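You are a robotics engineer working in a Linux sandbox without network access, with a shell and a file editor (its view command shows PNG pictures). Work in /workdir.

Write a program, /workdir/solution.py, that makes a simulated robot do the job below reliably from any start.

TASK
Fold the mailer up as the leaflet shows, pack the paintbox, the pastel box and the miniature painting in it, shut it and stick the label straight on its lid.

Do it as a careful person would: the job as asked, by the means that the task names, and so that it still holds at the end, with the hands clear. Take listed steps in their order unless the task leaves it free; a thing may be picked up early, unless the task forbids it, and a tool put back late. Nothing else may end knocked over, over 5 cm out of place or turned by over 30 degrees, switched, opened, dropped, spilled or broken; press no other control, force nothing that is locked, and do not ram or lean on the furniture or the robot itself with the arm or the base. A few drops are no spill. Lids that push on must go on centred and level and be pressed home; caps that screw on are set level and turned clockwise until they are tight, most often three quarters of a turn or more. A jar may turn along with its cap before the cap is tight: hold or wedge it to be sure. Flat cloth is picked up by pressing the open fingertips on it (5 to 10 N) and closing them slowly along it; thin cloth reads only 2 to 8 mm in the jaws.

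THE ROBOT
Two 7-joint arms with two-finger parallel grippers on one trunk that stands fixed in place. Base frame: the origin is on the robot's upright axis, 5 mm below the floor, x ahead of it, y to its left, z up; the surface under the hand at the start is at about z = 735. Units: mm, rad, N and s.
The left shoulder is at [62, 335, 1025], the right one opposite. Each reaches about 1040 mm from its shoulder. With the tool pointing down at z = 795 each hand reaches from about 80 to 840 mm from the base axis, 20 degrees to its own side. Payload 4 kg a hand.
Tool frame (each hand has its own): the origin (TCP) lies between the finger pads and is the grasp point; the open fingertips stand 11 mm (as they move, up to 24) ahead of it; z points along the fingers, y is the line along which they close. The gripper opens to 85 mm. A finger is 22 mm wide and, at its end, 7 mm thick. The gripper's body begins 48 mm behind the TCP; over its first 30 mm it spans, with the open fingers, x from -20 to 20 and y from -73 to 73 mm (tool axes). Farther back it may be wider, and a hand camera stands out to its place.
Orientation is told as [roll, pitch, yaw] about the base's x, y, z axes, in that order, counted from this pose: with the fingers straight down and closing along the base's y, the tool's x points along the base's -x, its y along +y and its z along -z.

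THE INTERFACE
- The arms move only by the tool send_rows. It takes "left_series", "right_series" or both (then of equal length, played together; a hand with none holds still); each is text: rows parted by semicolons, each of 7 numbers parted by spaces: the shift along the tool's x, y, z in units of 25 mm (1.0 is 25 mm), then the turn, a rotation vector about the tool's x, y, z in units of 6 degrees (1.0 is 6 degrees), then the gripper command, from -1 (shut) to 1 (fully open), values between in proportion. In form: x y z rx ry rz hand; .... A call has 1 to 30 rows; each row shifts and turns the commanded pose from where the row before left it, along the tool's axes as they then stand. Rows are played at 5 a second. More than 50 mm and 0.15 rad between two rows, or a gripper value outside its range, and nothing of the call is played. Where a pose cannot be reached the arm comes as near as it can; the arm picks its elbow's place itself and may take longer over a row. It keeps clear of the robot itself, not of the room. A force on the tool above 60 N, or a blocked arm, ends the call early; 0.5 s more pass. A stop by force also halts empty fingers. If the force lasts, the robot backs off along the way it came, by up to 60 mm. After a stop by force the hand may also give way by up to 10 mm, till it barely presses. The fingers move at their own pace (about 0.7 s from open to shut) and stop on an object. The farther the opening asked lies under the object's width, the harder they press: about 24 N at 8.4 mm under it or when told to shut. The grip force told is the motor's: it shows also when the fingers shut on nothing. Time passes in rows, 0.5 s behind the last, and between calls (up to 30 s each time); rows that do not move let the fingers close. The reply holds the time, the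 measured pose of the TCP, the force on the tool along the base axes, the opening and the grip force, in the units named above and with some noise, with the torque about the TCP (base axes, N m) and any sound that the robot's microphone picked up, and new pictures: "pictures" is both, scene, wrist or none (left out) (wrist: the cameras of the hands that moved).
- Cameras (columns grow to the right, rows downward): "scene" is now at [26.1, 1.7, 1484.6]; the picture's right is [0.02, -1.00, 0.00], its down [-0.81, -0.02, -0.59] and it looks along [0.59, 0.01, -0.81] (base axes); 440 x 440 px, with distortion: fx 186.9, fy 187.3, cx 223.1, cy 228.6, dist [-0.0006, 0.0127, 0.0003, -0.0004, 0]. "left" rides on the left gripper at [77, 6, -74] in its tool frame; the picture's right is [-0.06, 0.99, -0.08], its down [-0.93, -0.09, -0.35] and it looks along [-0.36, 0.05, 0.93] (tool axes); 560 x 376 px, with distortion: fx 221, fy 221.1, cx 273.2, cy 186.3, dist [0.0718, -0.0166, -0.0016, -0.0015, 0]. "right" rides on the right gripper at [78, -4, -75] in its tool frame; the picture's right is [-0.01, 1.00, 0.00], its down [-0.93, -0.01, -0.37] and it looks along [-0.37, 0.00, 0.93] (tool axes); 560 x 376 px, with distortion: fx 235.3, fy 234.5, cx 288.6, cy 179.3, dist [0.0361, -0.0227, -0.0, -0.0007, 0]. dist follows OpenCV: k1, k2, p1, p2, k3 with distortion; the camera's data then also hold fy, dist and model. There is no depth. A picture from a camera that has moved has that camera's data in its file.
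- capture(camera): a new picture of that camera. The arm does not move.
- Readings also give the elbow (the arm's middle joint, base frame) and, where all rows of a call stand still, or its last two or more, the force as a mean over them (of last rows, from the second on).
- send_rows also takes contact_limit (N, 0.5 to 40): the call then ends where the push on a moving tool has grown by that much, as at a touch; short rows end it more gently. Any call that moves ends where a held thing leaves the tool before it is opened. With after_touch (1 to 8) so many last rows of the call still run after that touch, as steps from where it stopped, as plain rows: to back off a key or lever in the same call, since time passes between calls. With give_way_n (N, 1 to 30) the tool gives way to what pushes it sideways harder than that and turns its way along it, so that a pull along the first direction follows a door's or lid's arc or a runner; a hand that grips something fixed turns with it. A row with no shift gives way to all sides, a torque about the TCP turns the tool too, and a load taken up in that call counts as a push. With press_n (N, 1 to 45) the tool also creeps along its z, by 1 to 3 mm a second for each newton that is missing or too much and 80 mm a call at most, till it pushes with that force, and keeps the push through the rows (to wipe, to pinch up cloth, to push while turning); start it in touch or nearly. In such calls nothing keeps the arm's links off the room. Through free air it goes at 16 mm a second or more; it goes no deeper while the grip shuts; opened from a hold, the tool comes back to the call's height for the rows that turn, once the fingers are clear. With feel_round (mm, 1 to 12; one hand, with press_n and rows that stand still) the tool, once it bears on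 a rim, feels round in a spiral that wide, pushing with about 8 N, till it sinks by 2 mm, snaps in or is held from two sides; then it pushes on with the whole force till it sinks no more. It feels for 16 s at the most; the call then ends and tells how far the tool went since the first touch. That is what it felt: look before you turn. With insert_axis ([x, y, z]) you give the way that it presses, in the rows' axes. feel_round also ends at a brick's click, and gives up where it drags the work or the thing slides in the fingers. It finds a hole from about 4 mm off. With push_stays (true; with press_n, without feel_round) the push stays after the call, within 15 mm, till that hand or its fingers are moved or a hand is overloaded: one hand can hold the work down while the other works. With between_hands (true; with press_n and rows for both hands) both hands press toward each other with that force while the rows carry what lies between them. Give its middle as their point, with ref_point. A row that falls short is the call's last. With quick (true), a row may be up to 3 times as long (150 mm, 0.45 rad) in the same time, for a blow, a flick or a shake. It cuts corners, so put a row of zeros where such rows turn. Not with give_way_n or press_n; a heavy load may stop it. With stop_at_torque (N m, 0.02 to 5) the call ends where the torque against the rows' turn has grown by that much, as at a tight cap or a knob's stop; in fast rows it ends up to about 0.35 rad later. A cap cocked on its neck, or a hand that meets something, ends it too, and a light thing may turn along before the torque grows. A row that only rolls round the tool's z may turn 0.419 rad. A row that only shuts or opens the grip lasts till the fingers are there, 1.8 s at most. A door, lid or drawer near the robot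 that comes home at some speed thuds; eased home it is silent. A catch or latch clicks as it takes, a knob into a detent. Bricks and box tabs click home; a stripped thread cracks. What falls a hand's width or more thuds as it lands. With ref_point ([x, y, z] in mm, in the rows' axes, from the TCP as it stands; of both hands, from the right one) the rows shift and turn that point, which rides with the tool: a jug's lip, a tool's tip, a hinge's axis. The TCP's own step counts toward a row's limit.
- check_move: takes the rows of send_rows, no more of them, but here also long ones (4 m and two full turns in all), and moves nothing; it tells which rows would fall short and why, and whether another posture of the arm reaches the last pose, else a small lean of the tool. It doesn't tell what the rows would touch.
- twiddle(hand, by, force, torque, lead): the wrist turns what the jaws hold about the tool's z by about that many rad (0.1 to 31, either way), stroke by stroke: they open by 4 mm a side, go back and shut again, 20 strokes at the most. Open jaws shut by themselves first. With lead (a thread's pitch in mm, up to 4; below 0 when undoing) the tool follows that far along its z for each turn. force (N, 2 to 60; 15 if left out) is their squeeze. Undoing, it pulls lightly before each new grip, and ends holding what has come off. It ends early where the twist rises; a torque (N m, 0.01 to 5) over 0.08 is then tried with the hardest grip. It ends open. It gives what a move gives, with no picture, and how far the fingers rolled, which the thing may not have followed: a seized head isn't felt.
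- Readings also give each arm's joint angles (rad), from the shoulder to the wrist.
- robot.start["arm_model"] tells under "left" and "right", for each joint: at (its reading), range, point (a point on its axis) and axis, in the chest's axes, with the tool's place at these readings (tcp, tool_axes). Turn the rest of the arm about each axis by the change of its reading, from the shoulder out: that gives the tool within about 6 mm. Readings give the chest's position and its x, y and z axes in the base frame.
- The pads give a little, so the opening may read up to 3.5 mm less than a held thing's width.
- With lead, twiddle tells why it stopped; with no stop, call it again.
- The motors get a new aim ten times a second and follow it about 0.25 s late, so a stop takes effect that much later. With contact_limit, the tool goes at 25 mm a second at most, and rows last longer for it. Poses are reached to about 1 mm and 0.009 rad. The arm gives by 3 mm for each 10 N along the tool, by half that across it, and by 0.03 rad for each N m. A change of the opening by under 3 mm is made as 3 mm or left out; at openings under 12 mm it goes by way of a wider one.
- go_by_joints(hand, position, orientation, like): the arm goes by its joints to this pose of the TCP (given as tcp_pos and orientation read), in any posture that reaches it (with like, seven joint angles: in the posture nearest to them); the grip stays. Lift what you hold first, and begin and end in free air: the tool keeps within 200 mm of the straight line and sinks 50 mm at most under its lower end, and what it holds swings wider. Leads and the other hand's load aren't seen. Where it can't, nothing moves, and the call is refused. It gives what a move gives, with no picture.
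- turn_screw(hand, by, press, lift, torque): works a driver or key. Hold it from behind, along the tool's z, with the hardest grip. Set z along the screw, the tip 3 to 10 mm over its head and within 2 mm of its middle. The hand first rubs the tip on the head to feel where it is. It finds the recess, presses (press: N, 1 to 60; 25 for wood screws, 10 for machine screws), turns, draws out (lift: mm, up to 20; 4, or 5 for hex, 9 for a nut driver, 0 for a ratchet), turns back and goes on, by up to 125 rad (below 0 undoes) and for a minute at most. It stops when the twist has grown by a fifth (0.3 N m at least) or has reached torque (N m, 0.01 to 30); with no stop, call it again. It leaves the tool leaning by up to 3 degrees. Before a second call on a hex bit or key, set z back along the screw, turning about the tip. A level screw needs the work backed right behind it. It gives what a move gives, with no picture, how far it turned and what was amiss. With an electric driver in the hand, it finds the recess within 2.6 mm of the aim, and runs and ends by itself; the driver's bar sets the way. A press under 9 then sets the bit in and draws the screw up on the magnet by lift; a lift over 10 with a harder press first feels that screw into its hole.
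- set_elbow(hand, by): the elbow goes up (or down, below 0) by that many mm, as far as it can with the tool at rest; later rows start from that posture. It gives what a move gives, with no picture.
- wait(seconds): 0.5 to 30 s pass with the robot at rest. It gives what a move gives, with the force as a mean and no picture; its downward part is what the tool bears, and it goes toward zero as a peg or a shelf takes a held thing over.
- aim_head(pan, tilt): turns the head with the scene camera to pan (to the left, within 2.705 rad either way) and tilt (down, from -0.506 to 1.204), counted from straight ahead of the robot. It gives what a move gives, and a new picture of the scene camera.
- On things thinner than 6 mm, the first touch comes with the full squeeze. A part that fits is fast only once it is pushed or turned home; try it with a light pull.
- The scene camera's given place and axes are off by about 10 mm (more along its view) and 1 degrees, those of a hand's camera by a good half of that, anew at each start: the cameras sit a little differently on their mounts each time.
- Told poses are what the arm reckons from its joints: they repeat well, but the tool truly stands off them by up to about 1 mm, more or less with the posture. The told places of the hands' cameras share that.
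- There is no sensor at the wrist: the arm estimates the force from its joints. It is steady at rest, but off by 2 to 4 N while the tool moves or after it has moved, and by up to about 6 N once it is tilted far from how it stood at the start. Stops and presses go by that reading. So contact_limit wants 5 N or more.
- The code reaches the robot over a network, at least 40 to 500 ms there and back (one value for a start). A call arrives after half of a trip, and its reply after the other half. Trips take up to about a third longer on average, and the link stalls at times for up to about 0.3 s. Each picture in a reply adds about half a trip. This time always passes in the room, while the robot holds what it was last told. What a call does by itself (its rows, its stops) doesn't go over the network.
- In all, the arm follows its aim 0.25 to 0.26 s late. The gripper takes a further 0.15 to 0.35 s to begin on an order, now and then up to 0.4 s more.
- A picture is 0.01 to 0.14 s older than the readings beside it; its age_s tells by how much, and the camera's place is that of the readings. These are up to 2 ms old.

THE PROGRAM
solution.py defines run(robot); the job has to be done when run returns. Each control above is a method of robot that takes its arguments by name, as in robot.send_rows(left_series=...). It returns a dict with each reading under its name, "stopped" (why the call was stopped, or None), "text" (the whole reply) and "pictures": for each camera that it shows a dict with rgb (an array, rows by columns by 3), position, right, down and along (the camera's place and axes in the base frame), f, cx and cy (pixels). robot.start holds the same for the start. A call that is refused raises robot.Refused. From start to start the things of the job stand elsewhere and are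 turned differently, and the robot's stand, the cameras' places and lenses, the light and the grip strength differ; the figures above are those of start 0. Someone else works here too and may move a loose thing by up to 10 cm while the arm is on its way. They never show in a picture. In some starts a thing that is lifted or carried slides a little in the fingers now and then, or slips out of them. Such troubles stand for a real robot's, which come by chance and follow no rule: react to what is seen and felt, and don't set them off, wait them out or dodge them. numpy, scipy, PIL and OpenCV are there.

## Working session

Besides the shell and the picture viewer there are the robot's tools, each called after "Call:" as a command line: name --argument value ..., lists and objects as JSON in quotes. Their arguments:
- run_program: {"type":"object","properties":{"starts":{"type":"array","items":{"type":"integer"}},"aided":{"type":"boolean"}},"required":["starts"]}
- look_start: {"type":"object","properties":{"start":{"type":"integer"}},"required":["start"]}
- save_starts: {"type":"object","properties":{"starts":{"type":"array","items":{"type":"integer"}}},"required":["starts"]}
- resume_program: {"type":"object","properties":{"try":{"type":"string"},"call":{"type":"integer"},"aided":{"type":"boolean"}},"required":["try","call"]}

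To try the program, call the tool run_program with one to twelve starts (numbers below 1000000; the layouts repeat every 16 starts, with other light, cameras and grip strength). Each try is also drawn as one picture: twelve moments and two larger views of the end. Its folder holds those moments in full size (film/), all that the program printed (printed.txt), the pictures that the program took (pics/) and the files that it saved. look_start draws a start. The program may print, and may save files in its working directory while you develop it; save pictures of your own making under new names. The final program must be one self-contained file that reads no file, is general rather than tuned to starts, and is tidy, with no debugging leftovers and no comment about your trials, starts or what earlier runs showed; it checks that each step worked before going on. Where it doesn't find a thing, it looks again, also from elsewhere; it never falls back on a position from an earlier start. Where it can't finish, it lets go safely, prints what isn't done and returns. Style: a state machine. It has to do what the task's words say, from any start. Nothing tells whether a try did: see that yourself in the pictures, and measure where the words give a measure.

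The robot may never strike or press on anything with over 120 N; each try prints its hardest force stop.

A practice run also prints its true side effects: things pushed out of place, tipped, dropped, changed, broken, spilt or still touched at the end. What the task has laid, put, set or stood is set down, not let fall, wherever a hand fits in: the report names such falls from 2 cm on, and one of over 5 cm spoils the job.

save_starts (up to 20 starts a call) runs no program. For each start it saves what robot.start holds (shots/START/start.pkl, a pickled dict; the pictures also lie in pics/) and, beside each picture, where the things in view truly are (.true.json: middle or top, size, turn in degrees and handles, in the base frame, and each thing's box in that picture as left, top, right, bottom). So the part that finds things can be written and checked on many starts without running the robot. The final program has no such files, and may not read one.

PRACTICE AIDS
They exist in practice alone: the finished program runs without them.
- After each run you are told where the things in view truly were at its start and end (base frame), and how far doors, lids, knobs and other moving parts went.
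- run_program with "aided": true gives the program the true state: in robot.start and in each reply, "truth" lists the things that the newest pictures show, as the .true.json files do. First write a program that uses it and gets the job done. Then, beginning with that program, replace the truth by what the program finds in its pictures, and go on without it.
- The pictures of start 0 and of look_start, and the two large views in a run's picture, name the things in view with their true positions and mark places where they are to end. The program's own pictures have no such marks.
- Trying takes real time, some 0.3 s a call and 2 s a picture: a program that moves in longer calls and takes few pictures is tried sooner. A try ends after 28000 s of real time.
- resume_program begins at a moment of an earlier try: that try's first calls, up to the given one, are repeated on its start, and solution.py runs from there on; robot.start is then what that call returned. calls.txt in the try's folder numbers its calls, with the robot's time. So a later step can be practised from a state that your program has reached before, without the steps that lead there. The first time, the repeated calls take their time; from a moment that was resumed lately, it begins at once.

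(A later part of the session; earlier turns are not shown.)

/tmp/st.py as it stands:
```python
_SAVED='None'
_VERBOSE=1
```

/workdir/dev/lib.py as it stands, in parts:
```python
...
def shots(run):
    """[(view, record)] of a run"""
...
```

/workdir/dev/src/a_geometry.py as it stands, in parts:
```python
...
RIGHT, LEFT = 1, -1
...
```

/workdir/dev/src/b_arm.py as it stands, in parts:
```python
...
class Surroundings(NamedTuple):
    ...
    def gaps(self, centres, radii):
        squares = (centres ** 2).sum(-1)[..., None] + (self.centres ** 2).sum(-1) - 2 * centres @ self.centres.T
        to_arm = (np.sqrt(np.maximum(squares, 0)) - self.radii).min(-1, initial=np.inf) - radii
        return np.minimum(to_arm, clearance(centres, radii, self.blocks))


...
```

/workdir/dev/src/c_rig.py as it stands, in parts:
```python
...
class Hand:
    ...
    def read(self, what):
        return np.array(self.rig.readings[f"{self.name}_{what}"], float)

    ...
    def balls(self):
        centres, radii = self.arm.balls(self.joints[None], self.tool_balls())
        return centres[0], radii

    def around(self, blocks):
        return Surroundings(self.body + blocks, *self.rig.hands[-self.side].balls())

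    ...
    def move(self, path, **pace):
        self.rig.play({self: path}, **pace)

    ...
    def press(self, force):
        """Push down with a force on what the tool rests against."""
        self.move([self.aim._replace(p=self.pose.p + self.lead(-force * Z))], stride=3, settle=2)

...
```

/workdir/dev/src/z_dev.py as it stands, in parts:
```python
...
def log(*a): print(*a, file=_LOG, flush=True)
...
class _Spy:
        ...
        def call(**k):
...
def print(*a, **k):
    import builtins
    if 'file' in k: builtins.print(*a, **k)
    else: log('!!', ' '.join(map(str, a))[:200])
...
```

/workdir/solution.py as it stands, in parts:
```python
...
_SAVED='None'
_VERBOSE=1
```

```bash
cd /workdir && cat dev/src/a_geometry.py dev/src/b_arm.py; cat dev/ed.py dev/mk.sh dev/s.sh dev/l.sh dev/g.sh; cat dev/lib.py; cat /tmp/t1.py /tmp/ins.py
```

```text
"""Fold a mailer from its flat blank, pack three things in it, shut it and label it.

Lengths are in mm, forces in N, joint angles in rad and all other angles in degrees.
The mailer's frame lies on the table under the middle of its base, with y toward the lid.
A side is +1 (right) or -1 (left), for the hands and for the mailer alike.
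"""
from enum import Enum
from functools import partial
from itertools import pairwise, product, takewhile
from typing import Callable, NamedTuple

import cv2
import numpy as np
from scipy import ndimage
from scipy.optimize import least_squares
from scipy.spatial import KDTree
from scipy.spatial.transform import Rotation

RIGHT, LEFT = 1, -1
SIDES = (RIGHT, LEFT)


class Trouble(Exception):
    """A step did not work out."""


# ---------------------------------------------------------------- geometry

X, Y, Z = np.eye(3)


def vec(*values):
    return np.array(values, float)


def sind(angle):
    return np.sin(np.radians(angle))


def cosd(angle):
    return np.cos(np.radians(angle))


def wrapped(angle, period=360):
    return (angle + period / 2) % period - period / 2


def length(v):
    return np.linalg.norm(v, axis=-1)


def unit(v):
    return v / np.linalg.norm(v, axis=-1, keepdims=True)


def turn(axis, angle):
    x, y, z = unit(axis)
    cross = np.array([[0, -z, y], [z, 0, -x], [-y, x, 0]])
    return np.eye(3) + sind(angle) * cross + (1 - cosd(angle)) * cross @ cross


def rotation_vector(R):
    axis = np.stack([R[..., 2, 1] - R[..., 1, 2], R[..., 0, 2] - R[..., 2, 0], R[..., 1, 0] - R[..., 0, 1]], -1) / 2
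    sine = length(axis) + 1e-12
    return axis * (np.arctan2(sine, (np.trace(R, axis1=-2, axis2=-1) - 1) / 2) / sine)[..., None]


def tool_axes(along, across):
    """Axes of a tool whose fingers point along one direction, with its camera toward the other."""
    z = unit(along)
    x = unit(across - z * (across @ z))
    return np.column_stack([x, np.cross(z, x), z])


def tip_lead(opening):
    """How far the fingertips stand ahead of the TCP."""
    return np.sqrt(57.5 ** 2 - (opening / 2 - 5.7) ** 2) - 33.2


class Pose(NamedTuple):
    """A hand's TCP, tool axes and opening."""
    p: np.ndarray
    R: np.ndarray
    g: float

    @property
    def tip(self):
        return self.p + self.R[:, 2] * tip_lead(self.g)

    @property
    def lowest(self):
        return self.tip[2] - 11 * abs(self.R[2, 0]) - (self.g / 2 + 5.5) * abs(self.R[2, 1])

    def moved(self, *shift):
        return self._replace(p=self.p + np.ravel(shift))

    def raised(self, height):
        return self.moved(0, 0, height)

    def resting(self, height):
        return self.raised(height - self.lowest)

    def backed(self, distance):
        return self.moved(-distance * self.R[:, 2])

    def opened(self, opening):
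        return self._replace(g=opening)

    def swung(self, centre, R):
        return Pose(centre + R @ (self.p - centre), R @ self.R, self.g)


def tip_at(point, R, opening, offset=(0, 0, 0)):
    """The pose that has the middle of its fingertips, plus an offset in tool axes, at a point."""
    return Pose(vec(*point) - R @ (Z * tip_lead(opening) + offset), R, opening)


def steps_between(a, b, stride, swing):
    angle = Rotation.from_matrix(a.R.T @ b.R).magnitude()
    return int(max(1, np.ceil(length(b.p - a.p) / stride), np.ceil(angle / swing)))


def between(a, b, steps):
    shares = np.arange(1, steps + 1) / steps
    turns = Rotation.from_rotvec(np.outer(shares, Rotation.from_matrix(a.R.T @ b.R).as_rotvec())).as_matrix()
    return [Pose(a.p + (b.p - a.p) * u, a.R @ S, a.g + (b.g - a.g) * u) for u, S in zip(shares, turns)]


def filled_in(path, stride=45, swing=0.14):
    return path[:1] + [pose for a, b in pairwise(path) for pose in between(a, b, steps_between(a, b, stride, swing))]


class Frame(NamedTuple):
    o: np.ndarray
    R: np.ndarray

    @property
    def yaw(self):
        return np.degrees(np.arctan2(self.R[1, 0], self.R[0, 0]))

    def point(self, local):
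        return self.o + np.asarray(local) @ self.R.T

    def local(self, point):
        return (point - self.o) @ self.R

    def times(self, inner):
        return Frame(self.point(inner.o), self.R @ inner.R)

    def inverse(self):
        return Frame(-self.o @ self.R, self.R.T)

    def pose(self, local):
        return Pose(self.point(local.p), self.R @ local.R, local.g)

    def path(self, poses):
        return [self.pose(pose) for pose in poses]


def level_frame(x, y, z, yaw):
    return Frame(vec(x, y, z), turn(Z, yaw))


class Block(NamedTuple):
    """A box-shaped obstacle, by two opposite corners in a frame."""
    frame: Frame
    low: tuple
    high: tuple

    def corners(self):
        return self.frame.point(list(product(*zip(self.low, self.high))))


def clearance(centres, radii, blocks):
    """The gap from each ball to the nearest block."""
    gaps = np.full(centres.shape[:-1], np.inf)
    for frame, low, high in blocks:
        local = frame.local(centres)
        beyond = np.maximum(local - high, low - local)
        gaps = np.minimum(gaps, length(np.maximum(beyond, 0)) + np.minimum(beyond.max(-1), 0))
    return gaps - radii


# ---------------------------------------------------------------- arm model and route planning

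HAND_BALLS = np.array([(0, 0, -72, 26), (0, 0, -102, 42), (-34, 0, -102, 27), (84, 0, -100, 26), (55, 0, -108, 16),
                       (52, 24, -155, 28), (52, -24, -155, 28), (0, 0, -150, 44), (0, 0, -200, 44), (0, 0, -255, 48),
                       (0, 0, -309, 58)], float)
FOREARM_SHARES, UPPER_ARM_SHARES = (0, 0.2, 0.4, 0.6, 0.8, 1), (0.18, 0.36, 0.54, 0.72)
LINK_RADII = vec(35, 48, 48, 48, 52, 62, 55, 55, 55, 58)
LEAST_ELBOW_BEND = 0.15
NO_LOAD = np.zeros((0, 4))


def hand_balls(opening):
    """Balls (x, y, z, radius in tool axes) that stand for the hand up to the wrist."""
    w, tip = opening / 2, tip_lead(opening)
    finger = np.array([(5, w + 4, tip - 6, 6), (-5, w + 4, tip - 6, 6), (0, w + 6, tip - 18, 11), (0, w + 7, tip - 34, 12),
                       (0, w + 15, tip - 50, 16), (0, 32 + 0.66 * w, -42, 17), (0, 44 + 0.3 * w, -68, 22)])
    return np.vstack([finger, finger * (1, -1, 1, 1), HAND_BALLS])


def swept_balls(poses, load=NO_LOAD):
    balls = [np.vstack([hand_balls(pose.g), load]) for pose in poses]
    return np.array([pose.p + b[:, :3] @ pose.R.T for pose, b in zip(poses, balls)]), balls[0][:, 3]


class Surroundings(NamedTuple):
    """What an arm has to keep clear of: blocks, and the balls of the other arm."""
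    blocks: list
    centres: np.ndarray = NO_LOAD[:, :3]
    radii: np.ndarray = NO_LOAD[:, 3]

    def gaps(self, centres, radii):
        squares = (centres ** 2).sum(-1)[..., None] + (self.centres ** 2).sum(-1) - 2 * centres @ self.centres.T
        to_arm = (np.sqrt(np.maximum(squares, 0)) - self.radii).min(-1, initial=np.inf) - radii
        return np.minimum(to_arm, clearance(centres, radii, self.blocks))


class Arm:
    """Kinematics of one arm, for many postures at once."""

    def __init__(self, model, chest, side):
        self.side = side
        self.rest = vec(*model["at"])
        self.low, self.high = np.array(model["range"]).T
        self.low[3] = LEAST_ELBOW_BEND
        self.points = chest.point(model["point"])
        self.shoulder = self.points[1]
        self.axes = unit(np.array(model["axis"]) @ chest.R.T)
        self.crosses = np.array([np.cross(np.eye(3), axis) for axis in self.axes])
        self.tool = chest.times(Frame(vec(*model["tcp"]), Rotation.from_matrix(np.array(model["tool_axes"]).T).as_matrix()))
        self.random = np.random.default_rng(0)

    def forward(self, q):
        """TCP, tool axes, joint points and joint axes."""
        R, t = np.tile(np.eye(3), (len(q), 1, 1)), np.zeros((len(q), 3))
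        points, axes = [], []
        for point, axis, cross, angle in zip(self.points, self.axes, self.crosses, (q - self.rest).T):
            points.append(t + R @ point)
            axes.append(R @ axis)
            R = R @ (np.eye(3) + np.sin(angle)[:, None, None] * cross + (1 - np.cos(angle))[:, None, None] * (cross @ cross))
            t = points[-1] - R @ point
        return t + R @ self.tool.o, R @ self.tool.R, np.stack(points, 1), np.stack(axes, 1)

    def solve(self, q, pose, rounds):
        """Least joint motion to a pose, as the robot's own control does it, and what is left of the way."""
        for _ in range(rounds):
            tcp, R, points, axes = self.forward(q)
            error = np.hstack([pose.p - tcp, 300 * rotation_vector(pose.R @ R.swapaxes(1, 2))])
            jacobian = np.concatenate([np.cross(axes, tcp[:, None] - points), 300 * axes], 2)
            step = (jacobian @ np.linalg.solve(jacobian.swapaxes(1, 2) @ jacobian + 100 * np.eye(6), error[..., None]))[..., 0]
            q = q + step / np.maximum(1, 2 * abs(step).max(1, keepdims=True))
        return q, length(error)

    def postures(self, pose, near):
        """Different postures within the joint limits that reach a pose."""
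        seeds = self.random.uniform(vec(-2, 0, -2.4, 0.6, -3, -1.8, -3), vec(2, 1.6, 2.4, 2.2, 3, 1.8, 3), (70, 7))
        q, error = self.solve(np.vstack([near, near + self.random.normal(0, 0.35, (14, 7)), seeds]), pose, 22)
        q = wrapped(q, 2 * np.pi)
        return q[(error < 0.5) & (self.slack(q) > 0.02)]

    def slack(self, q):
        return np.minimum(q - self.low, self.high - q).min(-1)

    def balls(self, q, tool_balls):
        tcp, R, points, _ = self.forward(q)
        shoulder, elbow, wrist = points[:, 1], points[:, 3], points[:, 5]
        links = [wrist + (elbow - wrist) * u for u in FOREARM_SHARES] + [elbow + (shoulder - elbow) * u for u in UPPER_ARM_SHARES]
        tool = tcp[:, None] + tool_balls[:, :3] @ R.swapaxes(1, 2)
        return np.concatenate([np.stack(links, 1), tool], 1), np.append(LINK_RADII, tool_balls[:, 3])

    def ease(self, q, poses, around):
        """How freely the arm follows close-set poses from each posture: below 0 it cannot, 1 is ample."""
        track, worst = [q], np.ones(len(q))
        for pose in poses:
            q, error = self.solve(q, pose, 3)
            worst = np.minimum.reduce([worst, 2 - error, (0.75 - abs(q - track[-1]).max(1)) / 0.4, self.slack(q) / 0.3])
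            track.append(q)
        track = np.array(track[::2] + track[-1:])
        gaps = around.gaps(*self.balls(track.reshape(-1, 7), NO_LOAD)).reshape(len(track), len(q), -1)
        return np.minimum(worst, (gaps.min((0, 2)) - 15) / 70)

    def options(self, poses, near, around):
        """Postures for the first of some close-set poses, each with its ease for all of them."""
        postures = self.postures(poses[0], near)
        return postures, self.ease(postures, poses, around) if len(postures) else np.zeros(0)

    def compliance(self, q):
        """How far the TCP gives way under a force."""
        (tcp,), (R,), (points,), (axes,) = self.forward(q[None])
        levers = np.cross(axes, tcp - points)
        return levers.T @ np.diag([1 / 1.1e6] * 4 + [1 / 5.7e5] * 3) @ levers + R @ np.diag([0.17, 0.17, 0.3]) @ R.T


class Router:
    """Finds a way through joint space on which an arm touches nothing."""
    MARGIN = 30

    def __init__(self, arm, tool_balls, around, start, goal):
        self.arm, self.tool_balls, self.around = arm, tool_balls, around
        self.ends = np.array([start, goal])
        self.end_centres, radii = arm.balls(self.ends, tool_balls)
        self.end_gaps = around.gaps(self.end_centres, radii)

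    def free(self, a, b):
        q = np.linspace(a, b, int(abs(b - a) @ vec(22, 22, 18, 18, 10, 10, 4)) + 2)
        centres, radii = self.arm.balls(q, self.tool_balls)
        near_ends = (self.end_gaps - 3 + 0.08 * length(centres[:, None] - self.end_centres)).min(1)
        return bool((self.around.gaps(centres, radii) >= np.minimum(near_ends, self.MARGIN)).all())

    def search(self):
        """The postures to pass through after the start, or None."""
        start, goal = self.ends
        if self.free(start, goal):
            return [goal]
        trees = [[[start]], [[goal]]]
        for attempt in range(260):
            spread = 0.15 + attempt / 260
            via = start + (goal - start) * self.arm.random.uniform(-0.1, 1.1) + self.arm.random.normal(0, spread, 7)
            via[1] -= 0.25
            via = np.clip(via, self.arm.low + 0.1, self.arm.high - 0.1)
            ways = [min(tree, key=lambda way: length(way[-1] - via)) for tree in trees]
            joined = [self.free(way[-1], via) for way in ways]
            if all(joined):
                return self.shortened(ways[0] + [via] + ways[1][::-1])
            for tree, way, joins in zip(trees, ways, joined):
                if joins:
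                    tree.append(way + [via])
        return None

    def shortened(self, way):
        if len(way) == 1:
            return []
        farthest = next((k for k in range(len(way) - 1, 1, -1) if self.free(way[0], way[k])), 1)
        return [way[farthest]] + self.shortened(way[farthest:])

    def legs(self, a, b):
        """Split a joint move into parts on which the tool goes nearly straight."""
        tcp = self.arm.forward(np.linspace(a, b, 9))[0]
        bulge = length(tcp - np.linspace(tcp[0], tcp[-1], 9)).max()
        sag = min(tcp[0, 2], tcp[-1, 2]) - tcp[:, 2].min()
        if bulge < 110 and sag < 25:
            return [b]
        return self.legs(a, (a + b) / 2) + self.legs((a + b) / 2, b)


import glob
def sub(p,*pairs):
    p=glob.glob('/workdir/dev/src/'+p+'*')[0]; s=open(p).read()
    for a,b in zip(pairs[::2],pairs[1::2]):
        assert s.count(a)==1,(p,a,s.count(a)); s=s.replace(a,b)
    open(p,'w').write(s)
def redef(p,name,new):
    """replace the def/class called name (any indent) by new text"""
    import ast
    p=glob.glob('/workdir/dev/src/'+p+'*')[0]; s=open(p).read(); L=s.split('\n')
    n=[x for x in ast.walk(ast.parse(s)) if isinstance(x,(ast.FunctionDef,ast.ClassDef)) and x.name==name]; assert len(n)==1,(name,len(n)); n=n[0]
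    a=min([n.lineno]+[d.lineno for d in n.decorator_list])-1; b=n.end_lineno
    if not new:
        while b<len(L) and not L[b]: b+=1
    L[a:b]=new.strip('\n').split('\n') if new else []; open(p,'w').write('\n'.join(L))
#!/bin/bash
# mk.sh [try call] < extra code;  V=1 for a log of every call
cd /workdir
if [ -n "$1" ]; then echo "_SAVED=r'''$(grep -h "^{'n': $2," runs/$1_*/data.txt | head -1)'''" > /tmp/st.py; else echo "_SAVED='None'" > /tmp/st.py; fi
echo "_VERBOSE=${V:-1}" >> /tmp/st.py
cat dev/src/[a-z]_*.py /tmp/st.py - > solution.py; python3 -c "import ast;ast.parse(open('solution.py').read())"
#!/bin/bash
# s.sh NNN : troubles and ends of all starts of a run
for d in /workdir/runs/$1_*; do echo "## ${d##*/}"; grep -v '^    \.' $d/log.txt | awk '/^==/{s=$2" "$3} /^!!|refused|Error/{print s": "$0} /^end/{print s" | "$0}' | sed 's/!! Trouble while[^:]*://' | cut -c1-${W:-150} | uniq; done
#!/bin/bash
# l.sh RUN FROMSTATE TOSTATE : state log
grep -v '^    \.' /workdir/runs/$1/log.txt | awk -v a="== $2" -v b="== $3" 'index($0,a)==1{p=1} index($0,b)==1{exit} p' | sed 's/  */ /g;s/\[ /[/g;s/ tilt0//;s/ cpu.*//;s/\.\]/]/;s/\. / /;s/!! Trouble while[^:]*:/!!/' | ( [ -z "$E" ] && sed 's/err\[[^]]*\] [-0-9.]*//' || cat ) | cut -c1-${W:-200}
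#!/bin/bash
# g.sh RUN FROM TO : verbose log lines
awk -v a=$2 -v b=$3 '/^    \./{n=substr($1,2)+0} n>=a&&n<=b' /workdir/runs/$1/log.txt | sed 's/  */ /g;s/\[ /[/g;s/\. \]/]/g;s/\. / /g' | cut -c1-${W:-170}
# dev helper: loads the modules into one namespace
import glob,json,pickle,sys,time,numpy as np,cv2
for _f in sorted(glob.glob('/workdir/dev/src/[a-y]_*.py')): exec(compile(open(_f).read(),_f,'exec'))
np.set_printoptions(precision=1,suppress=True,linewidth=200,legacy="1.25")
class _S:
    class Refused(Exception): pass
    def __init__(s,n): s.start=pickle.load(open(f'/workdir/shots/{n}/start.pkl','rb'))
def shot(n):
    rig=Rig(_S(n)); c,r=(np.concatenate(p) for p in zip(*(h.balls() for h in rig.hands.values())))
    T={t['name']:t for k in ('left','right','scene') for t in json.load(open(f'/workdir/shots/{n}/pics/000_{k}.true.json'))['things']}
    return rig,{k:View(p,np.zeros(7),c,r) for k,p in rig.robot.start['pictures'].items()},T
def canvas(v,s=1): return cv2.resize(v.rgb[:,:,::-1].astype(np.uint8),None,fx=s,fy=s,interpolation=cv2.INTER_CUBIC)
def dots(im,v,P,col,s=1,r=0):
    for u in (v.project(P)+.5)*s-.5:
        if u[0]>=0: cv2.circle(im,(int(round(u[0])),int(round(u[1]))),r,col,-1)
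def wire(im,v,b,col,s=1):
    C=np.array(list(product(*zip(b.low,b.high))),float)
    for i in range(8):
        for k in (1,2,4):
            if not i&k: dots(im,v,b.frame.point(np.linspace(C[i],C[i|k],40)),col,s)
def sheet(ims,cols,out='/tmp/m.png'):
    H=max(i.shape[0] for i in ims);W=max(i.shape[1] for i in ims); g=np.zeros((-(-len(ims)//cols)*H,cols*W,3),np.uint8)
    for k,i in enumerate(ims): g[k//cols*H:k//cols*H+i.shape[0],k%cols*W:k%cols*W+i.shape[1]]=i
    cv2.imwrite(out,g)
def shots(run):
    """[(view, record)] of a run"""
    d=glob.glob(f'/workdir/runs/{run}*')[0]; recs=[eval(l,{**globals(),'array':np.array,'inf':np.inf}) for l in open(d+'/shots.txt')]
    files=sorted(glob.glob(d+'/pics/*.png'),key=lambda f:int(f.split('/')[-1].split('_')[0])); files=[f for f in files if '/000_' not in f]; out=[]
    for r in recs[::-1]:
        while r['camera'] not in files[-1].split('/')[-1]: files.pop()
        f=files.pop(); p=json.load(open(f[:-4]+'.json')); p['rgb']=cv2.imread(f)[:,:,::-1]
        class R: start=r['readings']
        rig=Rig(R); r['file']=f; r['rig']=rig
        out.append((View(p,np.r_[r["job"]["mounts"][r["camera"]],0][:7],*(np.concatenate(q) for q in zip(*(h.balls() for h in rig.hands.values())))),r))
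    return out[::-1]
def _short(n): return ''.join(w[0] for w in n.split()[1:]).upper()
def mine(k):
    if isinstance(k, str): return _short('m ' + k)
    return NAMES[k[1]][0].upper() + (k[2][0].upper() + 'E' if k[0] == EAR else 'LW' if k[0] == WING else _short('m ' + k[0]))
def inspections(run):
    """[(n, views, guess job, true mailer)]; angles not in view are taken from the nearest earlier/later record"""
    S=shots(run); ns={int(l.split('#')[1].split()[0]) for l in open(glob.glob(f'/workdir/runs/{run}*')[0]+'/log.txt') if l.startswith('   I a')}; out=[]
    for i,(v,r) in enumerate(S):
        if r['n'] in ns:
            k=i
            while S[k-1][1]['n'] not in ns and S[k-1][1]['camera']==r['camera'] and i-k<NV-1: k-=1
            g=r['job']['mailer']; T={}
            for _,q in S[k:i+1]: T.update(q['truth'])
            A={_short(n):t['now'] for n,t in T.items() if 'now' in t}
            out.append((r['n'],[a for a,_ in S[k:i+1]],r['job'],Mailer(level_frame(*T['mailer']['centre'][:2],g.frame.o[2],T['mailer']['yaw']),{c:A[mine(c)] for c in PANELS if mine(c) in A})))
    return out
NV=2
def overlay(v,m,s=2,pad=25):
    im=canvas(v,s); e=Edges(v,m,2.5); P=m.marks(v.eye)[0]; dots(im,v,P[e.sought],(0,0,255),s,1); dots(im,v,P[e.found[abs(e.misses(m))<1.3]],(0,200,0),s,1)
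    U=v.project(P); a=np.maximum(U.min(0)-pad,0).astype(int)*s; b=(U.max(0)+pad).astype(int)*s
    return im[a[1]:b[1],a[0]:b[0]]
exec(open('/tmp/ins.py').read())
def f(s):
    out=[];A=[]
    for n,v,j,t in cases(f'057_start{s}')[6:]:
        cs=[c for c in t.angles if c not in j['locked_creases']]
        m=fit_mailer(v,t._replace(frame=t.frame),cs); A.append(agreement(v,m)); s0,m0=tally(v,m,1.3)
        o=['%s%+d'%(mine(c),m.angle(c)-t.angle(c)) for c in cs if abs(m.angle(c)-t.angle(c))>4]
        for c in cs:
            if agreement(v,m,np.array([hangs_on(k,c) for k in PANELS])[RIM.panels])<0.6:
                b=max((m.bent({c:a}) for a in range(-20,125,4)),key=partial(evidence,v,3))
                if abs(b.angle(c)-m.angle(c))>4:
                    b=fit_mailer(v,b,cs); s1,m1=tally(v,b,1.3)
                    if m1-m0-.4*(s1-s0)>4 and abs(b.angle(c)-m.angle(c))>4: o.append('[%s %d>%d %+d/%+d]'%(mine(c),m.angle(c),b.angle(c),m1-m0,s1-s0))
        if o: out.append('%d:%s'%(n,' '.join(o)))
    return '%d %s '%(s,np.percentile(A,[0,10,50])*100)+' '.join(out)
import multiprocessing as mp
with mp.Pool(2) as p:
    for l in p.imap(f,(42,45,41,47)): print(l)
import os; os.environ['OMP_NUM_THREADS']=os.environ['OPENBLAS_NUM_THREADS']='1'
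exec(open('/workdir/dev/lib.py').read())
def cases(run):
    I=inspections(run); out=[]
    for i,(n,v,j,t) in enumerate(I):
        g=j['mailer']; A={}
        for c in g.angles:
            if c in t.angles: A[c]=t.angles[c]; continue
            b=[x[3].angles[c] for x in I[:i] if c in x[3].angles][-1:]; a=[x[3].angles[c] for x in I[i:] if c in x[3].angles][:1]
            A[c]=90 if c in j['locked_creases'] else min(a+b or [g.angles[c]],key=lambda x:abs(x-g.angles[c]))
            if c[0]==WING and abs(A[c])<5: A[c]=93
        out.append((n,v,j,t._replace(angles=A)))
    return out
```

```bash
cd /workdir && dev/l.sh 057_start41 ALIGN_LEFT X | cut -c1-260 | head -50; ls runs | tail -22
```

```text
== ALIGN_LEFT #552 t1192
 I a0.62 #562 [536 74] -85.9  tilt1 BW=86(87) FW=88(87) LBE=-14 LFE=-10
 I a0.72 #574 [568 -29] -81.1  tilt1 BW=88(88) FW=87(88) LBE=-14 LFE=-10
== LEFT_EARS #574 t1239
 I a0.79 #597 [536 -7] -74.4  BW=87(88) FW=88(88) LBE=-14(-13) LFE=-9(-9)
 I a0.85 #628 [527 -84] -55.3  BW=89(89) FW=88(88) LBE=-10(-10) LFE=-9(-9)
!! an ear still stands out
 I a0.71 #638 [526 -84] -55.3  BW=89(89) FW=88(88) LBE=-10 LFE=-9(-9)
== LEFT_EARS #638 t1418
 I a0.87 #652 [528 -85] -55.7  BW=89(89) FW=88(88) LBE=-10(-10) LFE=-9(-9)
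 # 660 ['left hand out of reach, approached as far as the arm can: row 11 (row 11: joint 4 at its end (1 is at the shoulder); short by 15.0 mm and 0.0 rad)']
!! a pose is out of reach
 # 665 ['left hand out of reach, approached as far as the arm can: row 1 (row 1: joint 4 at its end (1 is at the shoulder); short by 15.0 mm and 0.0 rad)']
!! a pose is out of reach
 I a0.78 #673 [522 -87] -55.6  BW=89(89) FW=89(88) LBE=94(94) LFE=-9(-9)
== LEFT_EARS #673 t1509
 I a0.78 #686 [524 -86] -56.3  BW=89(89) FW=88(88) LBE=95(94) LFE=-9
 I a0.76 #701 [521 -87] -55.9  BW=89(89) FW=90(91) LBE=95(94) LFE=92
== LEFT_SIDE #701 t1581
 I a0.78 #709 [518 -91] -55.7  BW=89(89) FW=91(90) LBE=94(94) LFE=91
!! the left arm has no free way to where it is needed
 I a0.76 #722 [515 -91] -55.6  BW=89 FW=91(90) LBE=96(94) LFE=54(91)
== LEFT_SIDE #722 t1620
 I a0.77 #735 [516 -89] -56.1  BW=89(89) FW=90(90) LBE=94(94) LFE=91(91)
!! the left arm has no free way to where it is needed
 I a0.76 #746 [513 -89] -55.6  BW=89 FW=91(90) LBE=95(94) LFE=43(91)
== LEFT_SIDE #746 t1670
 I a0.77 #758 [515 -88] -55.9  BW=89(89) FW=91(90) LBE=94(94) LFE=91(91)
!! the left arm has no free way to where it is needed
 I a0.80 #770 [513 -90] -55.5  BW=89 FW=91(90) LBE=95(94) LFE=11(91)
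== LEFT_SIDE #770 t1718
 I a0.78 #783 [514 -89] -55.7  BW=89(89) FW=90(90) LBE=94(94) LFE=91(91)
!! the left arm has no free way to where it is needed
 I a0.80 #795 [513 -89] -55.4  BW=89 FW=91(90) LBE=96(94) LFE=-1(91)
== LEFT_SIDE #795 t1770
 I a0.78 #807 [515 -88] -55.8  BW=89(89) FW=90(90) LBE=94(94) LFE=91(91)
!! the left arm has no free way to where it is needed
 I a0.80 #816 [513 -89] -55.4  BW=89 FW=91(90) LBE=95(94) LFE=6(91)
== LEFT_SIDE #816 t1812
 I a0.77 #827 [515 -87] -56.1  BW=89(89) FW=90(90) LBE=94(94) LFE=91(91)
!! the left arm has no free way to where it is needed
!! Not done: rolling and locking the left side; sliding the mailer to where it is shut; packing the miniature painting; packing the pastel box; packing the paintbox; creasing the lid's first wing; cre
end #830 t1844 real 21952..24919
052_start15
055_start16
055_start17
055_start18
055_start19
055_start20
055_start21
055_start22
055_start23
055_start24
055_start25
055_start26
055_start27
056_start32
056_start33
056_start34
056_start38
057_start41
057_start42
057_start45
057_start47
057_start49
```

```bash
cd /workdir && dev/g.sh 057_start41 575 630; grep -A1 "== PLAN" runs/057_start41/log.txt | head -3; grep -v '^    \.' runs/057_start41/log.txt | grep -B1 MAKE_ROOM | head
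```

```text
 .575 t1244 s hold:1649 r[61.4 7.8 13.1] F[10 0 44] g9.8 s0.61
 .576 t1246 s reach:1605 l[-137.7 -36.3 217.7] F[-1 -1 0] g0.0 s0.33
 .577 t1247 w look:1670
 .579 t1249 s reach:1605 l[-78.9 -102.5 257.2] F[-2 2 2] g0.0 s0.47
 .580 t1251 w look:1670
 .582 t1258 s withdraw:1619 r[64.2 5.8 12.6] F[5 0 13] g9.4 s0.61
 .583 t1261 s withdraw:1621 r[64 1 13.5] F[-1 -2 5] g27.3 s0.60
 .584 t1262 s withdraw:1622 r[65.2 -22.8 74.5] F[0 0 0] g27.3 s0.52
 .585 t1264 g stand_aside:1626 r[30.4 -66.5 140.2] F[1 0 0] g27.3 s0.38
 .586 t1272 g stand_aside:1626 r[350.9 -90.1 211.3] F[0 1 1] g27.3 s0.62
 .587 t1280 g stand_aside:1626 r[572 -492.6 306.2] F[0 0 0] g27.3 s0.70
 .588 t1285 g stand_aside:1626 l[-302.7 178.2 344.1] F[-2 -1 3] g0.0 s0.66
 .589 t1288 g stand_aside:1626 l[-580.6 61.9 299.5] F[-4 3 2] g0.0 s0.75
 .590 t1291 g stand_aside:1626 l[-751.7 -285.5 306.3] F[-1 1 0] g0.0 s0.71
 .592 t1296 s reach:1605 l[-188.5 2.2 181.8] F[-1 0 0] g0.0 s0.26
 .593 t1298 w look:1670
 .595 t1300 s reach:1605 l[-146.5 -42.2 254.3] F[-1 0 0] g0.0 s0.29
 .596 t1302 w look:1670
 I a0.79 #597 [536 -7.] -74.4 err[-0.2 0.2 0.4] 0.4 tilt0 BW=87(88) FW=88(88) LBE=-14(-13) LFE=-9(-9)
 .598 t1308 g reach:1605 l[-259.9 344.8 285.5] F[-2 3 5] g0.0 s0.72
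 .599 t1312 g reach:1605 l[-138.1 314.6 226.5] F[-2 0 3] g0.0 s0.93
 .600 t1315 g reach:1605 l[-163.7 112 45.3] F[-3 1 -2] g0.0 s0.74
 .601 t1316 s reach:1605 l[-162.3 111.2 45.7] F[0 1 -2] g0.0 s0.74
 .602 t1323 s follow:1613 l[-72.3 22.3 11.5] F[1 0 2] g0.0 s0.29
 .603 t1325 s follow:1613 l[-59.8 29.8 10.9] F[-1 0 2] g0.0 s0.34
 .604 t1336 w overfold:2007
 .605 t1339 s follow:1613 l[-182.1 23.7 34] F[1 -2 1] g0.0 s0.38
 .606 t1341 g reach:1605 l[-288.9 -87 45.9] F[1 -2 -1] g0.0 s0.15
 .607 t1345 g reach:1605 l[-162.5 55.6 216.5] F[-1 1 -1] g0.0 s0.64
 .608 t1346 s reach:1605 l[-161.6 55 215.5] F[-3 0 -1] g0.0 s0.64
 .609 t1348 w look:1670
 .611 t1350 s reach:1605 l[-113.4 -19.1 281] F[-2 0 0] g0.0 s0.54
 .612 t1351 w look:1670
 .614 t1363 g stand_aside:1626 l[-270.7 262.2 427.8] F[-1 -1 5] g0.0 s0.74
 .615 t1366 g stand_aside:1626 l[-684.2 260.5 478.2] F[-2 2 3] g0.0 s0.78
 .616 t1369 g stand_aside:1626 l[-878.7 -12.7 375] F[0 0 2] g0.0 s0.81
 .617 t1372 g stand_aside:1626 l[-750.1 -170.5 305.3] F[-2 2 -1] g0.0 s0.71
 .619 t1378 g reach:1605 l[-297.4 291 451.5] F[-3 2 2] g0.0 s0.80
 .620 t1381 g reach:1605 l[-78.5 143.6 404.4] F[0 0 2] g0.0 s0.59
 .621 t1385 g reach:1605 l[-133.2 -33.7 222.9] F[-2 2 3] g0.0 s0.39
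 .622 t1386 s reach:1605 l[-133.1 -33.5 223.1] F[-2 2 2] g0.0 s0.39
 .623 t1387 w look:1670
 .625 t1391 g reach:1605 l[-74.3 -99.3 259.3] F[-3 1 1] g0.0 s0.65
 .626 t1393 s reach:1605 l[-74.7 -99.7 259.7] F[-2 2 3] g0.0 s0.65
 .627 t1394 w look:1670
 I a0.85 #628 [527 -84.] -55.3 err[-0.5 0.1 0.4] 0.3 tilt0 BW=89(89) FW=88(88) LBE=-10(-10) LFE=-9(-9)
!! Trouble while folding the left ears in: an ear still stands out
 .629 t1400 s reach:1605 r[127.2 -68 198.4] F[-2 0 4] g27.3 s0.79
 .630 t1401 w look:1670
== PLAN #52 t96 cpu9
    .53 t103 g stand_aside:1626 r[365.1   6.1 186. ] F[ 0  2 -2] g0.0 s0.76
   0.81 [490.  -90.  730.1] -114 s1 0.80 [530.   60.  730.1] -90 s1 0.82 [570.  -30.  730.1] -82 s-1 0.56 [510.   30.  730.1] -74 s-1
== MAKE_ROOM #55 t106 cpu69
```

```bash
cd /workdir && dev/l.sh 057_start49 ALIGN_LEFT X | cut -c1-200 | head -40; dev/s.sh 057 | grep -A3 start49
```

```text
== ALIGN_LEFT #573 t1172
 I a0.76 #583 [517 142] -85.1  BW=86(87) FW=87(87) LBE=-12 LFE=-8
 I a0.78 #595 [531 -59] -89.7  tilt1 BW=88(88) FW=87(88) LBE=-12 LFE=-8
== LEFT_EARS #595 t1217
 I a0.81 #602 [532 -59] -89.9  BW=88(88) FW=88(88) LBE=-12 LFE=-8
 refused go_by_joints it found no way there; nothing moved
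 refused go_by_joints it found no way there; nothing moved
 I a0.78 #620 [533 -59] -89.9  BW=88(88) FW=88(88) LBE=36 LFE=-8
!! an ear still stands out
 I a0.75 #632 [533 -59] -89.8  BW=88 FW=88 LBE=91(90) LFE=-8(-8)
== LEFT_EARS #632 t1304
 I a0.78 #642 [533 -58] -89.8  BW=88(88) FW=88(88) LBE=36 LFE=-8
 I a0.77 #657 [531 -60] -89.3  BW=88(88) FW=88(88) LBE=34 LFE=-8
!! an ear still stands out
 I a0.76 #666 [531 -60] -89.2  BW=88 FW=88 LBE=92(91) LFE=-8(-8)
== LEFT_EARS #666 t1376
 I a0.80 #677 [531 -59] -89.3  BW=88(88) FW=88(88) LBE=36 LFE=-8
 I a0.80 #691 [529 -60] -89.2  BW=88(88) FW=88(88) LBE=33 LFE=-8
!! an ear still stands out
 I a0.75 #700 [528 -61] -89.2  BW=88 FW=88 LBE=92(92) LFE=-8(-8)
== LEFT_EARS #700 t1448
 I a0.81 #712 [528 -60] -89.3  BW=88(88) FW=88(88) LBE=34 LFE=-8
 I a0.79 #727 [525 -61] -89.2  BW=88(89) FW=88(89) LBE=33 LFE=-8
!! an ear still stands out
 I a0.75 #736 [524 -62] -89.2  BW=88 FW=88 LBE=93(92) LFE=-8(-8)
== LEFT_EARS #736 t1526
 I a0.79 #747 [524 -61] -89.3  BW=88(89) FW=89(89) LBE=36 LFE=-8
 I a0.78 #762 [522 -62] -89.3  BW=88(89) FW=89(89) LBE=33 LFE=-8
!! an ear still stands out
 I a0.75 #771 [521 -63] -89.3  BW=89 FW=88 LBE=88 LFE=-8(-8)
== LEFT_EARS #771 t1603
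 I a0.80 #782 [521 -61] -89.3  BW=88(89) FW=89(89) LBE=36 LFE=-8
 I a0.77 #797 [519 -62] -89.3  BW=88(89) FW=88(89) LBE=92 LFE=-8
 I a0.76 #814 [518 -62] -89.2  BW=89(89) FW=90(90) LBE=32 LFE=89
== LEFT_SIDE #814 t1712
 I a0.76 #821 [517 -62] -89.1  BW=88(89) FW=90(90) LBE=33 LFE=90
 # 844 ['stopped in row 14 (left hand): the held thing left the tool; the commanded pose is now the measured one']
 # 852 ['heard: click, click']
== ALIGN_TRAY #855 t1792
 I a0.54 #868 [517 -63] -89.2  tilt1 BW=89(89) FW=90(90)
## 057_start49
MAKE_ROOM #56:  the fingers did not get hold of the miniature painting
RIGHT_EARS #422:  an ear still stands out
RIGHT_SIDE #489:  the tabs did not click home
```

```bash
cd /workdir && dev/g.sh 057_start41 548 575; dev/g.sh 057_start49 56 80 | cut -c1-120
```

```text
 .548 t1182 s roll_side:2045 r[94.1 20.3 17.4] F[1 0 26] g9.4 s0.74
 .549 t1184 s roll_side:2045 r[93.8 20.3 17] F[0 -2 40] g9.4 s0.73
 .550 t1187 s roll_side:2045 r[94.1 20.3 15.7] F[2 2 44] g9.4 s0.72
 # 551 ['heard: click, click']
 .551 t1189 s roll_side:2045 r[94.3 19.3 13.7] F[0 11 55] g9.8 s0.72
 .552 t1192 s roll_side:2045 r[94.7 18.1 13.1] F[0 -2 28] g9.4 s0.73
== ALIGN_LEFT #552 t1192 cpu132
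 .553 t1193 s withdraw:1619 l[-31.1 -9.5 5.6] F[-2 2 3] g0.0 s0.70
 .554 t1196 s withdraw:1622 l[-67.2 -9.9 63.7] F[0 1 0] g0.0 s0.69
 .555 t1199 g reach:1605 l[-118.1 1.5 212.3] F[-2 0 0] g0.0 s0.27
 .556 t1202 g reach:1605 l[-159 55.1 218.6] F[-2 1 -1] g0.0 s0.35
 .557 t1203 s reach:1605 l[-158.3 55.6 219.7] F[0 3 -1] g0.0 s0.35
 .558 t1204 w look:1670
 .560 t1207 s reach:1605 l[-108.1 -17 281.9] F[-1 0 -1] g0.0 s0.67
 .561 t1209 w look:1670
 I a0.62 #562 [536 74.] -85.9 err[-2.5 1.6 2.4] 0.9 tilt1 BW=86(87) FW=88(87) LBE=-14 LFE=-10
 .563 t1214 g stand_aside:1626 l[-448.3 -85.2 227.3] F[0 1 -1] g0.0 s0.85
 .564 t1217 g stand_aside:1626 l[-620 -322 306.] F[-2 2 -1] g0.0 s0.70
 .565 t1220 s hold:1649 r[92.7 21 12.2] F[1 1 6] g9.4 s0.75
 .566 t1224 s tow:1853 r[195.5 52.3 12.3] F[-4 -2 8] g9.4 s0.66
 .567 t1228 s reach:1605 l[-173.9 -27.2 188.1] F[-1 0 1] g0.0 s0.27
 .568 t1229 w look:1670
 .570 t1233 g reach:1605 l[-124.3 -104.8 139.5] F[-1 1 1] g0.0 s0.28
 .571 t1237 g reach:1605 l[-94.1 -106.5 247.1] F[-2 1 2] g0.0 s0.29
 .572 t1238 s reach:1605 l[-93.9 -106.5 247] F[-2 1 3] g0.0 s0.29
 .573 t1239 w look:1670
 I a0.72 #574 [568 -29.] -81.1 err[-1.9 0.3 2.4] 1.1 tilt1 BW=88(88) FW=87(88) LBE=-14 LFE=-10
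== LEFT_EARS #574 t1239 cpu136
 .575 t1244 s hold:1649 r[61.4 7.8 13.1] F[10 0 44] g9.8 s0.61
 .57 t145 s reach:1605 l[430.3 239.4 137] F[0 0 0] g85.0 s0.31
 .58 t146 w look:1670
 .60 t151 s pick:1866 l[399.2 196.9 101.5] F[1 0 1] g74.4 s0.71
 .61 t152 s pick:1868 l[399.4 197.6 34.1] F[1 0 2] g74.4 s0.66
 .62 t154 s pick:1869 l[399.5 198.6 11.9] F[-1 0 0] g74.4 s0.65
 .63 t157 s pick:1870 l[399.6 198.2 2.9] F[-1 0 2] g0.0 s0.65
!! Trouble while moving the goods out of the blank's way: the fingers did not get hold of the miniature painting
 .64 t158 s withdraw:1619 l[399.4 199.2 3] F[-1 -1 0] g0.0 s0.65
 .65 t160 s withdraw:1621 l[399 198.9 2.9] F[0 -1 0] g18.0 s0.65
 .66 t161 s withdraw:1622 l[400.1 198.2 73.4] F[1 0 0] g18.0 s0.69
 .67 t165 s reach:1605 r[-125.7 20 195.2] F[0 1 -1] g0.0 s0.63
 .68 t166 w look:1670
 .70 t168 s reach:1605 r[-143.4 50.1 253] F[2 -1 -2] g0.0 s0.75
 .71 t169 w look:1670
 I a0.97 #72 [604 -268.] 82.7 err[0.7 0.3 0.4] 0.3 tilt0 
== MAKE_ROOM #72 t169 cpu95
 .73 t175 g stand_aside:1626 r[-454 379.5 312.5] F[3 -1 0] g0.0 s0.71
 .74 t177 s reach:1605 l[444.2 177.8 122.7] F[0 0 0] g18.0 s0.87
 .75 t178 w look:1670
 .77 t180 s reach:1605 l[375.6 58.4 127.8] F[1 0 2] g18.0 s1.06
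 .78 t181 w look:1670
 .80 t183 s reach:1605 l[510.4 174.1 122.2] F[1 2 0] g18.0 s0.92
```

```bash
cd /workdir && grep -E "^(566|575|582)\b" runs/057_start41/calls.txt | cut -c1-900; cat > /tmp/a.py <<'E'
exec(open('/workdir/dev/lib.py').read())
for l in open('runs/057_start41/shots.txt'):
    r=eval(l,{**globals(),'array':np.array,'inf':np.inf})
    if 560<r['n']<583: print(r['n'],r['aims'][1][0].p,r['readings']['right_tcp_pos'],r['readings']['right_orientation'],r['readings']['right_force'],r['readings']['right_joint angles'], r['truth'].get('mailer',{}).get('centre'))
E
python3 /tmp/a.py
```

```text
566 1223.7 s send_rows
575 1243.9 s send_rows
582 1257.5 s send_rows
562 [551.9 -23.1 746.2] [553.7, -18.3, 763.5] [0.025, -0.433, 0.077] [5.4, 3.1, 28.9] [0.546, 0.831, -0.199, 1.778, -1.955, -0.384, -1.66] [537.0, 77.0, 734.0]
569 [ 594.8 -121.8  763.4] [591.5, -119.9, 764.4] [0.007, -0.44, 0.166] [-2.0, 2.5, 8.3] [0.339, 0.792, -0.138, 1.873, -1.81, -0.201, -1.531] [568.0, -26.0, 734.0]
574 [ 594.8 -121.8  763.4] [591.4, -120.6, 764.3] [0.005, -0.44, 0.167] [-0.6, 1.4, 9.2] [0.337, 0.792, -0.14, 1.873, -1.812, -0.202, -1.525] [568.0, -27.0, 734.0]
578 [ 585.7 -123.5  746.3] [574.7, -90.6, 764.6] [0.026, -0.459, 0.253] [-0.2, -5.7, 43.5] [0.538, 0.777, 0.096, 1.915, -1.508, -0.009, -1.857] [542.0, 0.0, 735.0]
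581 [ 585.7 -123.5  746.3] [575.0, -90.0, 764.6] [0.028, -0.457, 0.253] [-0.8, -5.1, 42.9] [0.536, 0.778, 0.094, 1.915, -1.508, -0.009, -1.857] [542.0, 1.0, 735.0]
```

```bash
cd /workdir && sed -i 's#runs/$1_\*/data.txt#runs/$1*/data.txt#' dev/mk.sh && dev/mk.sh 057_start41 574 <<'E'
def _main(job, saved):
    h=job.hands[RIGHT]; call=job.rig.call
    def c2(name,**k):
        if name=='send_rows':
            log(k); log('CHECK', job.rig.robot.robot.check_move(**k)['text'][:400])
        r=call(name,**k); log([l for l in r['text'].split('\n') if not l.startswith(('left_','chest','head'))]); return r
    job.rig.call=c2
    log(job.hands[LEFT].joints, job.hands[LEFT].read('elbow'), h.read('elbow'), h.around([]).gaps(*h.balls()).min())
    h.press(28)
    h.move([h.aim],settle=3)
    log(h.aim.p)
E
```

```text
(no output)
```

Call:
resume_program --try "057_start41" --call 574 --aided true

```text
start 41: the program ran to its end; ended at 1237 s after 2 calls; force stops 0; side effects: art box right inner is still touched; picture: runs/058_start41/film.png
truly, at the start (base frame, mm): mailer middle [438.0, -150.0, 732.0], turned -93.0 degrees; paintbox middle [631.0, 302.0, 739.0], turned -5.0 degrees; mailer inside top [442.0, -150.0, 734.0], turned -93.0 degrees; pastel box middle [715.0, 213.0, 739.0], turned -106.0 degrees; miniature painting middle [696.0, 71.0, 738.0], turned 165.0 degrees; label middle [471.0, -498.0, 806.0], turned -88.0 degrees; mailer left inner wall middle [450.0, 59.0, 732.0], turned to 0.0 degrees (shut 90.0, open 0.0); mailer right back ear middle [523.0, -276.0, 732.0], turned to 0.0 degrees (shut 90.0, open 0.0); mailer right outer wall middle [431.0, -284.0, 732.0], turned to -0.0 degrees (shut 90.0, open 0.0); mailer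 left wall top middle [448.0, 21.0, 732.0], turned to 0.0 degrees (shut 90.0, open 0.0); mailer right wall top middle [429.0, -322.0, 732.0], turned to 0.0 degrees (shut 90.0, open 0.0); mailer right inner wall middle [427.0, -359.0, 732.0], turned to 0.0 degrees (shut 90.0, open 0.0); mailer back wall middle [531.0, -156.0, 732.0], turned to -0.0 degrees (shut 90.0, open 0.0); mailer left outer wall middle [446.0, -17.0, 732.0], turned to -0.0 degrees (shut 90.0, open 0.0); mailer right front ear middle [341.0, -265.0, 732.0], turned to -0.0 degrees (shut 90.0, open 0.0); mailer right lid wing middle [615.0, -274.0, 732.0], turned to 0.0 degrees (shut 90.0, open 0.0)
truly, at the end (base frame, mm): mailer middle [507.0, 65.0, 732.0], turned -75.0 degrees; paintbox middle [710.0, 278.0, 739.0], turned -5.0 degrees; mailer inside top [511.0, 66.0, 734.0], turned -75.0 degrees; pastel box middle [496.0, 454.0, 739.0], turned -88.0 degrees; miniature painting middle [656.0, 430.0, 738.0], turned 165.0 degrees; label middle [471.0, -498.0, 806.0], turned -88.0 degrees; mailer right inner wall middle [552.0, -104.0, 767.0], turned to 90.5 degrees (shut 90.0, open 0.0); mailer right wall top middle [551.0, -101.0, 732.0], turned to -0.8 degrees (shut 90.0, open 0.0); mailer right outer wall middle [541.0, -64.0, 732.0], turned to -0.0 degrees (shut 90.0, open 0.0); mailer right back ear middle [570.0, -16.0, 771.0], turned to 90.5 degrees (shut 90.0, open 0.0); mailer right front ear middle [496.0, -36.0, 769.0], turned to 90.9 degrees (shut 90.0, open 0.0); mailer right lid wing middle [618.0, -22.0, 855.0], turned to 0.1 degrees (shut 90.0, open 0.0); mailer back wall middle [570.0, 82.0, 767.0], turned to 77.4 degrees (shut 90.0, open 0.0); mailer tuck flap middle [606.0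, 92.0, 941.0], turned to 0.9 degrees (shut 90.0, open 0.0); mailer front wall middle [447.0, 49.0, 767.0], turned to 82.2 degrees (shut 90.0, open 0.0); mailer lid middle [589.0, 87.0, 855.0], turned to -0.0 degrees (shut 90.0, open 0.0)
truly, parts that move: mailer left inner wall turns from 90 (shut) to 0 (open) degrees: 0 at the start, 0 to 0.5 on the way, 0 at the end; mailer right back ear turns from 90 (shut) to 0 (open) degrees: 0 at the start, -27.8 to 153.5 on the way, 90.5 at the end; mailer right outer wall turns from 90 (shut) to 0 (open) degrees: -0 at the start, -0.1 to 36.1 on the way, -0 at the end; mailer left wall top turns from 90 (shut) to 0 (open) degrees: 0 at the start, -0.4 to 0 on the way, -0.1 at the end; mailer right wall top turns from 90 (shut) to 0 (open) degrees: 0 at the start, -1 to 53.3 on the way, -0.8 at the end; mailer right inner wall turns from 90 (shut) to 0 (open) degrees: 0 at the start, -2.5 to 90.6 on the way, 90.5 at the end; mailer back wall turns from 90 (shut) to 0 (open) degrees: -0 at the start, -0 to 148.3 on the way, 77.4 at the end; mailer left outer wall turns from 90 (shut) to 0 (open) degrees: -0 at the start, -0 to 1.1 on the way, 0.1 at the end
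```

```bash
cd /workdir && cut -c1-900 runs/058_start41/log.txt
```

```text
[-0.2  0.5 -1.5  2.2 -1.5 -1.   0.5] [ 263.   376.2 1389.8] [ 341.8 -229.9 1320. ] 106.548341217629
{'right_series': '0.091576 -0.011240 0.073943 0.000000 0.000000 0.000000 -1.000000;0.091576 -0.011240 0.073943 0.000000 0.000000 0.000000 -1.000000;0.091576 -0.011240 0.073943 0.000000 0.000000 0.000000 -1.000000;0.091576 -0.011240 0.073943 0.000000 0.000000 0.000000 -1.000000;0.091576 -0.011240 0.073943 0.000000 0.000000 0.000000 -1.000000;0.091576 -0.011240 0.073943 0.000000 0.000000 0.000000 -1.000000;0.091576 -0.011240 0.073943 0.000000 0.000000 0.000000 -1.000000;0.000000 0.000000 0.000000 0.000000 0.000000 0.000000 -1.000000;0.000000 0.000000 0.000000 0.000000 0.000000 0.000000 -1.000000'}
CHECK every row is in reach
Traceback (most recent call last):
  File "solution.py", line 2269, in run
    try: _main(job, saved)
         ~~~~~^^^^^^^^^^^^
  File "solution.py", line 2282, in _main
    h.press(28)
    ~~~~~~~^^^^
  File "solution.py", line 479, in press
    self.move([self.aim._replace(p=self.pose.p + self.lead(-force * Z))], stride=3, settle=2)
    ~~~~~~~~~^^^^^^^^^^^^^^^^^^^^^^^^^^^^^^^^^^^^^^^^^^^^^^^^^^^^^^^^^^^^^^^^^^^^^^^^^^^^^^^^
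  File "solution.py", line 454, in move
    self.rig.play({self: path}, **pace)
    ~~~~~~~~~~~~~^^^^^^^^^^^^^^^^^^^^^^
  File "solution.py", line 391, in play
    reply = self.call("send_rows", **series, **limits)
  File "solution.py", line 2279, in c2
    r=call(name,**k); log([l for l in r['text'].split('\n') if not l.startswith(('left_','chest','head'))]); return r
  File "solution.py", line 367, in call
    reply = getattr(self.robot, control)(**arguments)
  File "solution.py", line 2222, in call
    log('    .%d t%.0f %s %s' % (s.n, s.t, name[0], who[0]), *['%s%s F%s g%.1f s%.2f' % (h.name[0], f.local(h.pose.tip), (h.read('force') @ f.R).round().astype(int), h.pose.g, h.arm.slack(h.joints)) for h in j.hands.values() if h.name + '_series' in k or k.get('hand') == h.name])
                                                    ~~~^^^
IndexError: list index out of range

end #575 t1236 real 29154..29160 cpu 1
```

```bash
cd /workdir && sed -i 's/^_VERBOSE=1/_VERBOSE=0/; s/log(k); log(.CHECK/log("CHECK" or '"'"'/' solution.py && tail -14 solution.py | cut -c1-150 | grep -v _SAVED
```

```text
    log('end #%d t%.0f real %.0f..%.0f cpu %.0f' % (spy.n, spy.t, spy.t0 % 1e5, _time.time() % 1e5, _time.process_time()))
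_VERBOSE=0
def _main(job, saved):
    h=job.hands[RIGHT]; call=job.rig.call
    def c2(name,**k):
        if name=='send_rows':
            log("CHECK" or '', job.rig.robot.robot.check_move(**k)['text'][:400])
        r=call(name,**k); log([l for l in r['text'].split('\n') if not l.startswith(('left_','chest','head'))]); return r
    job.rig.call=c2
    log(job.hands[LEFT].joints, job.hands[LEFT].read('elbow'), h.read('elbow'), h.around([]).gaps(*h.balls()).min())
    h.press(28)
    h.move([h.aim],settle=3)
    log(h.aim.p)
```

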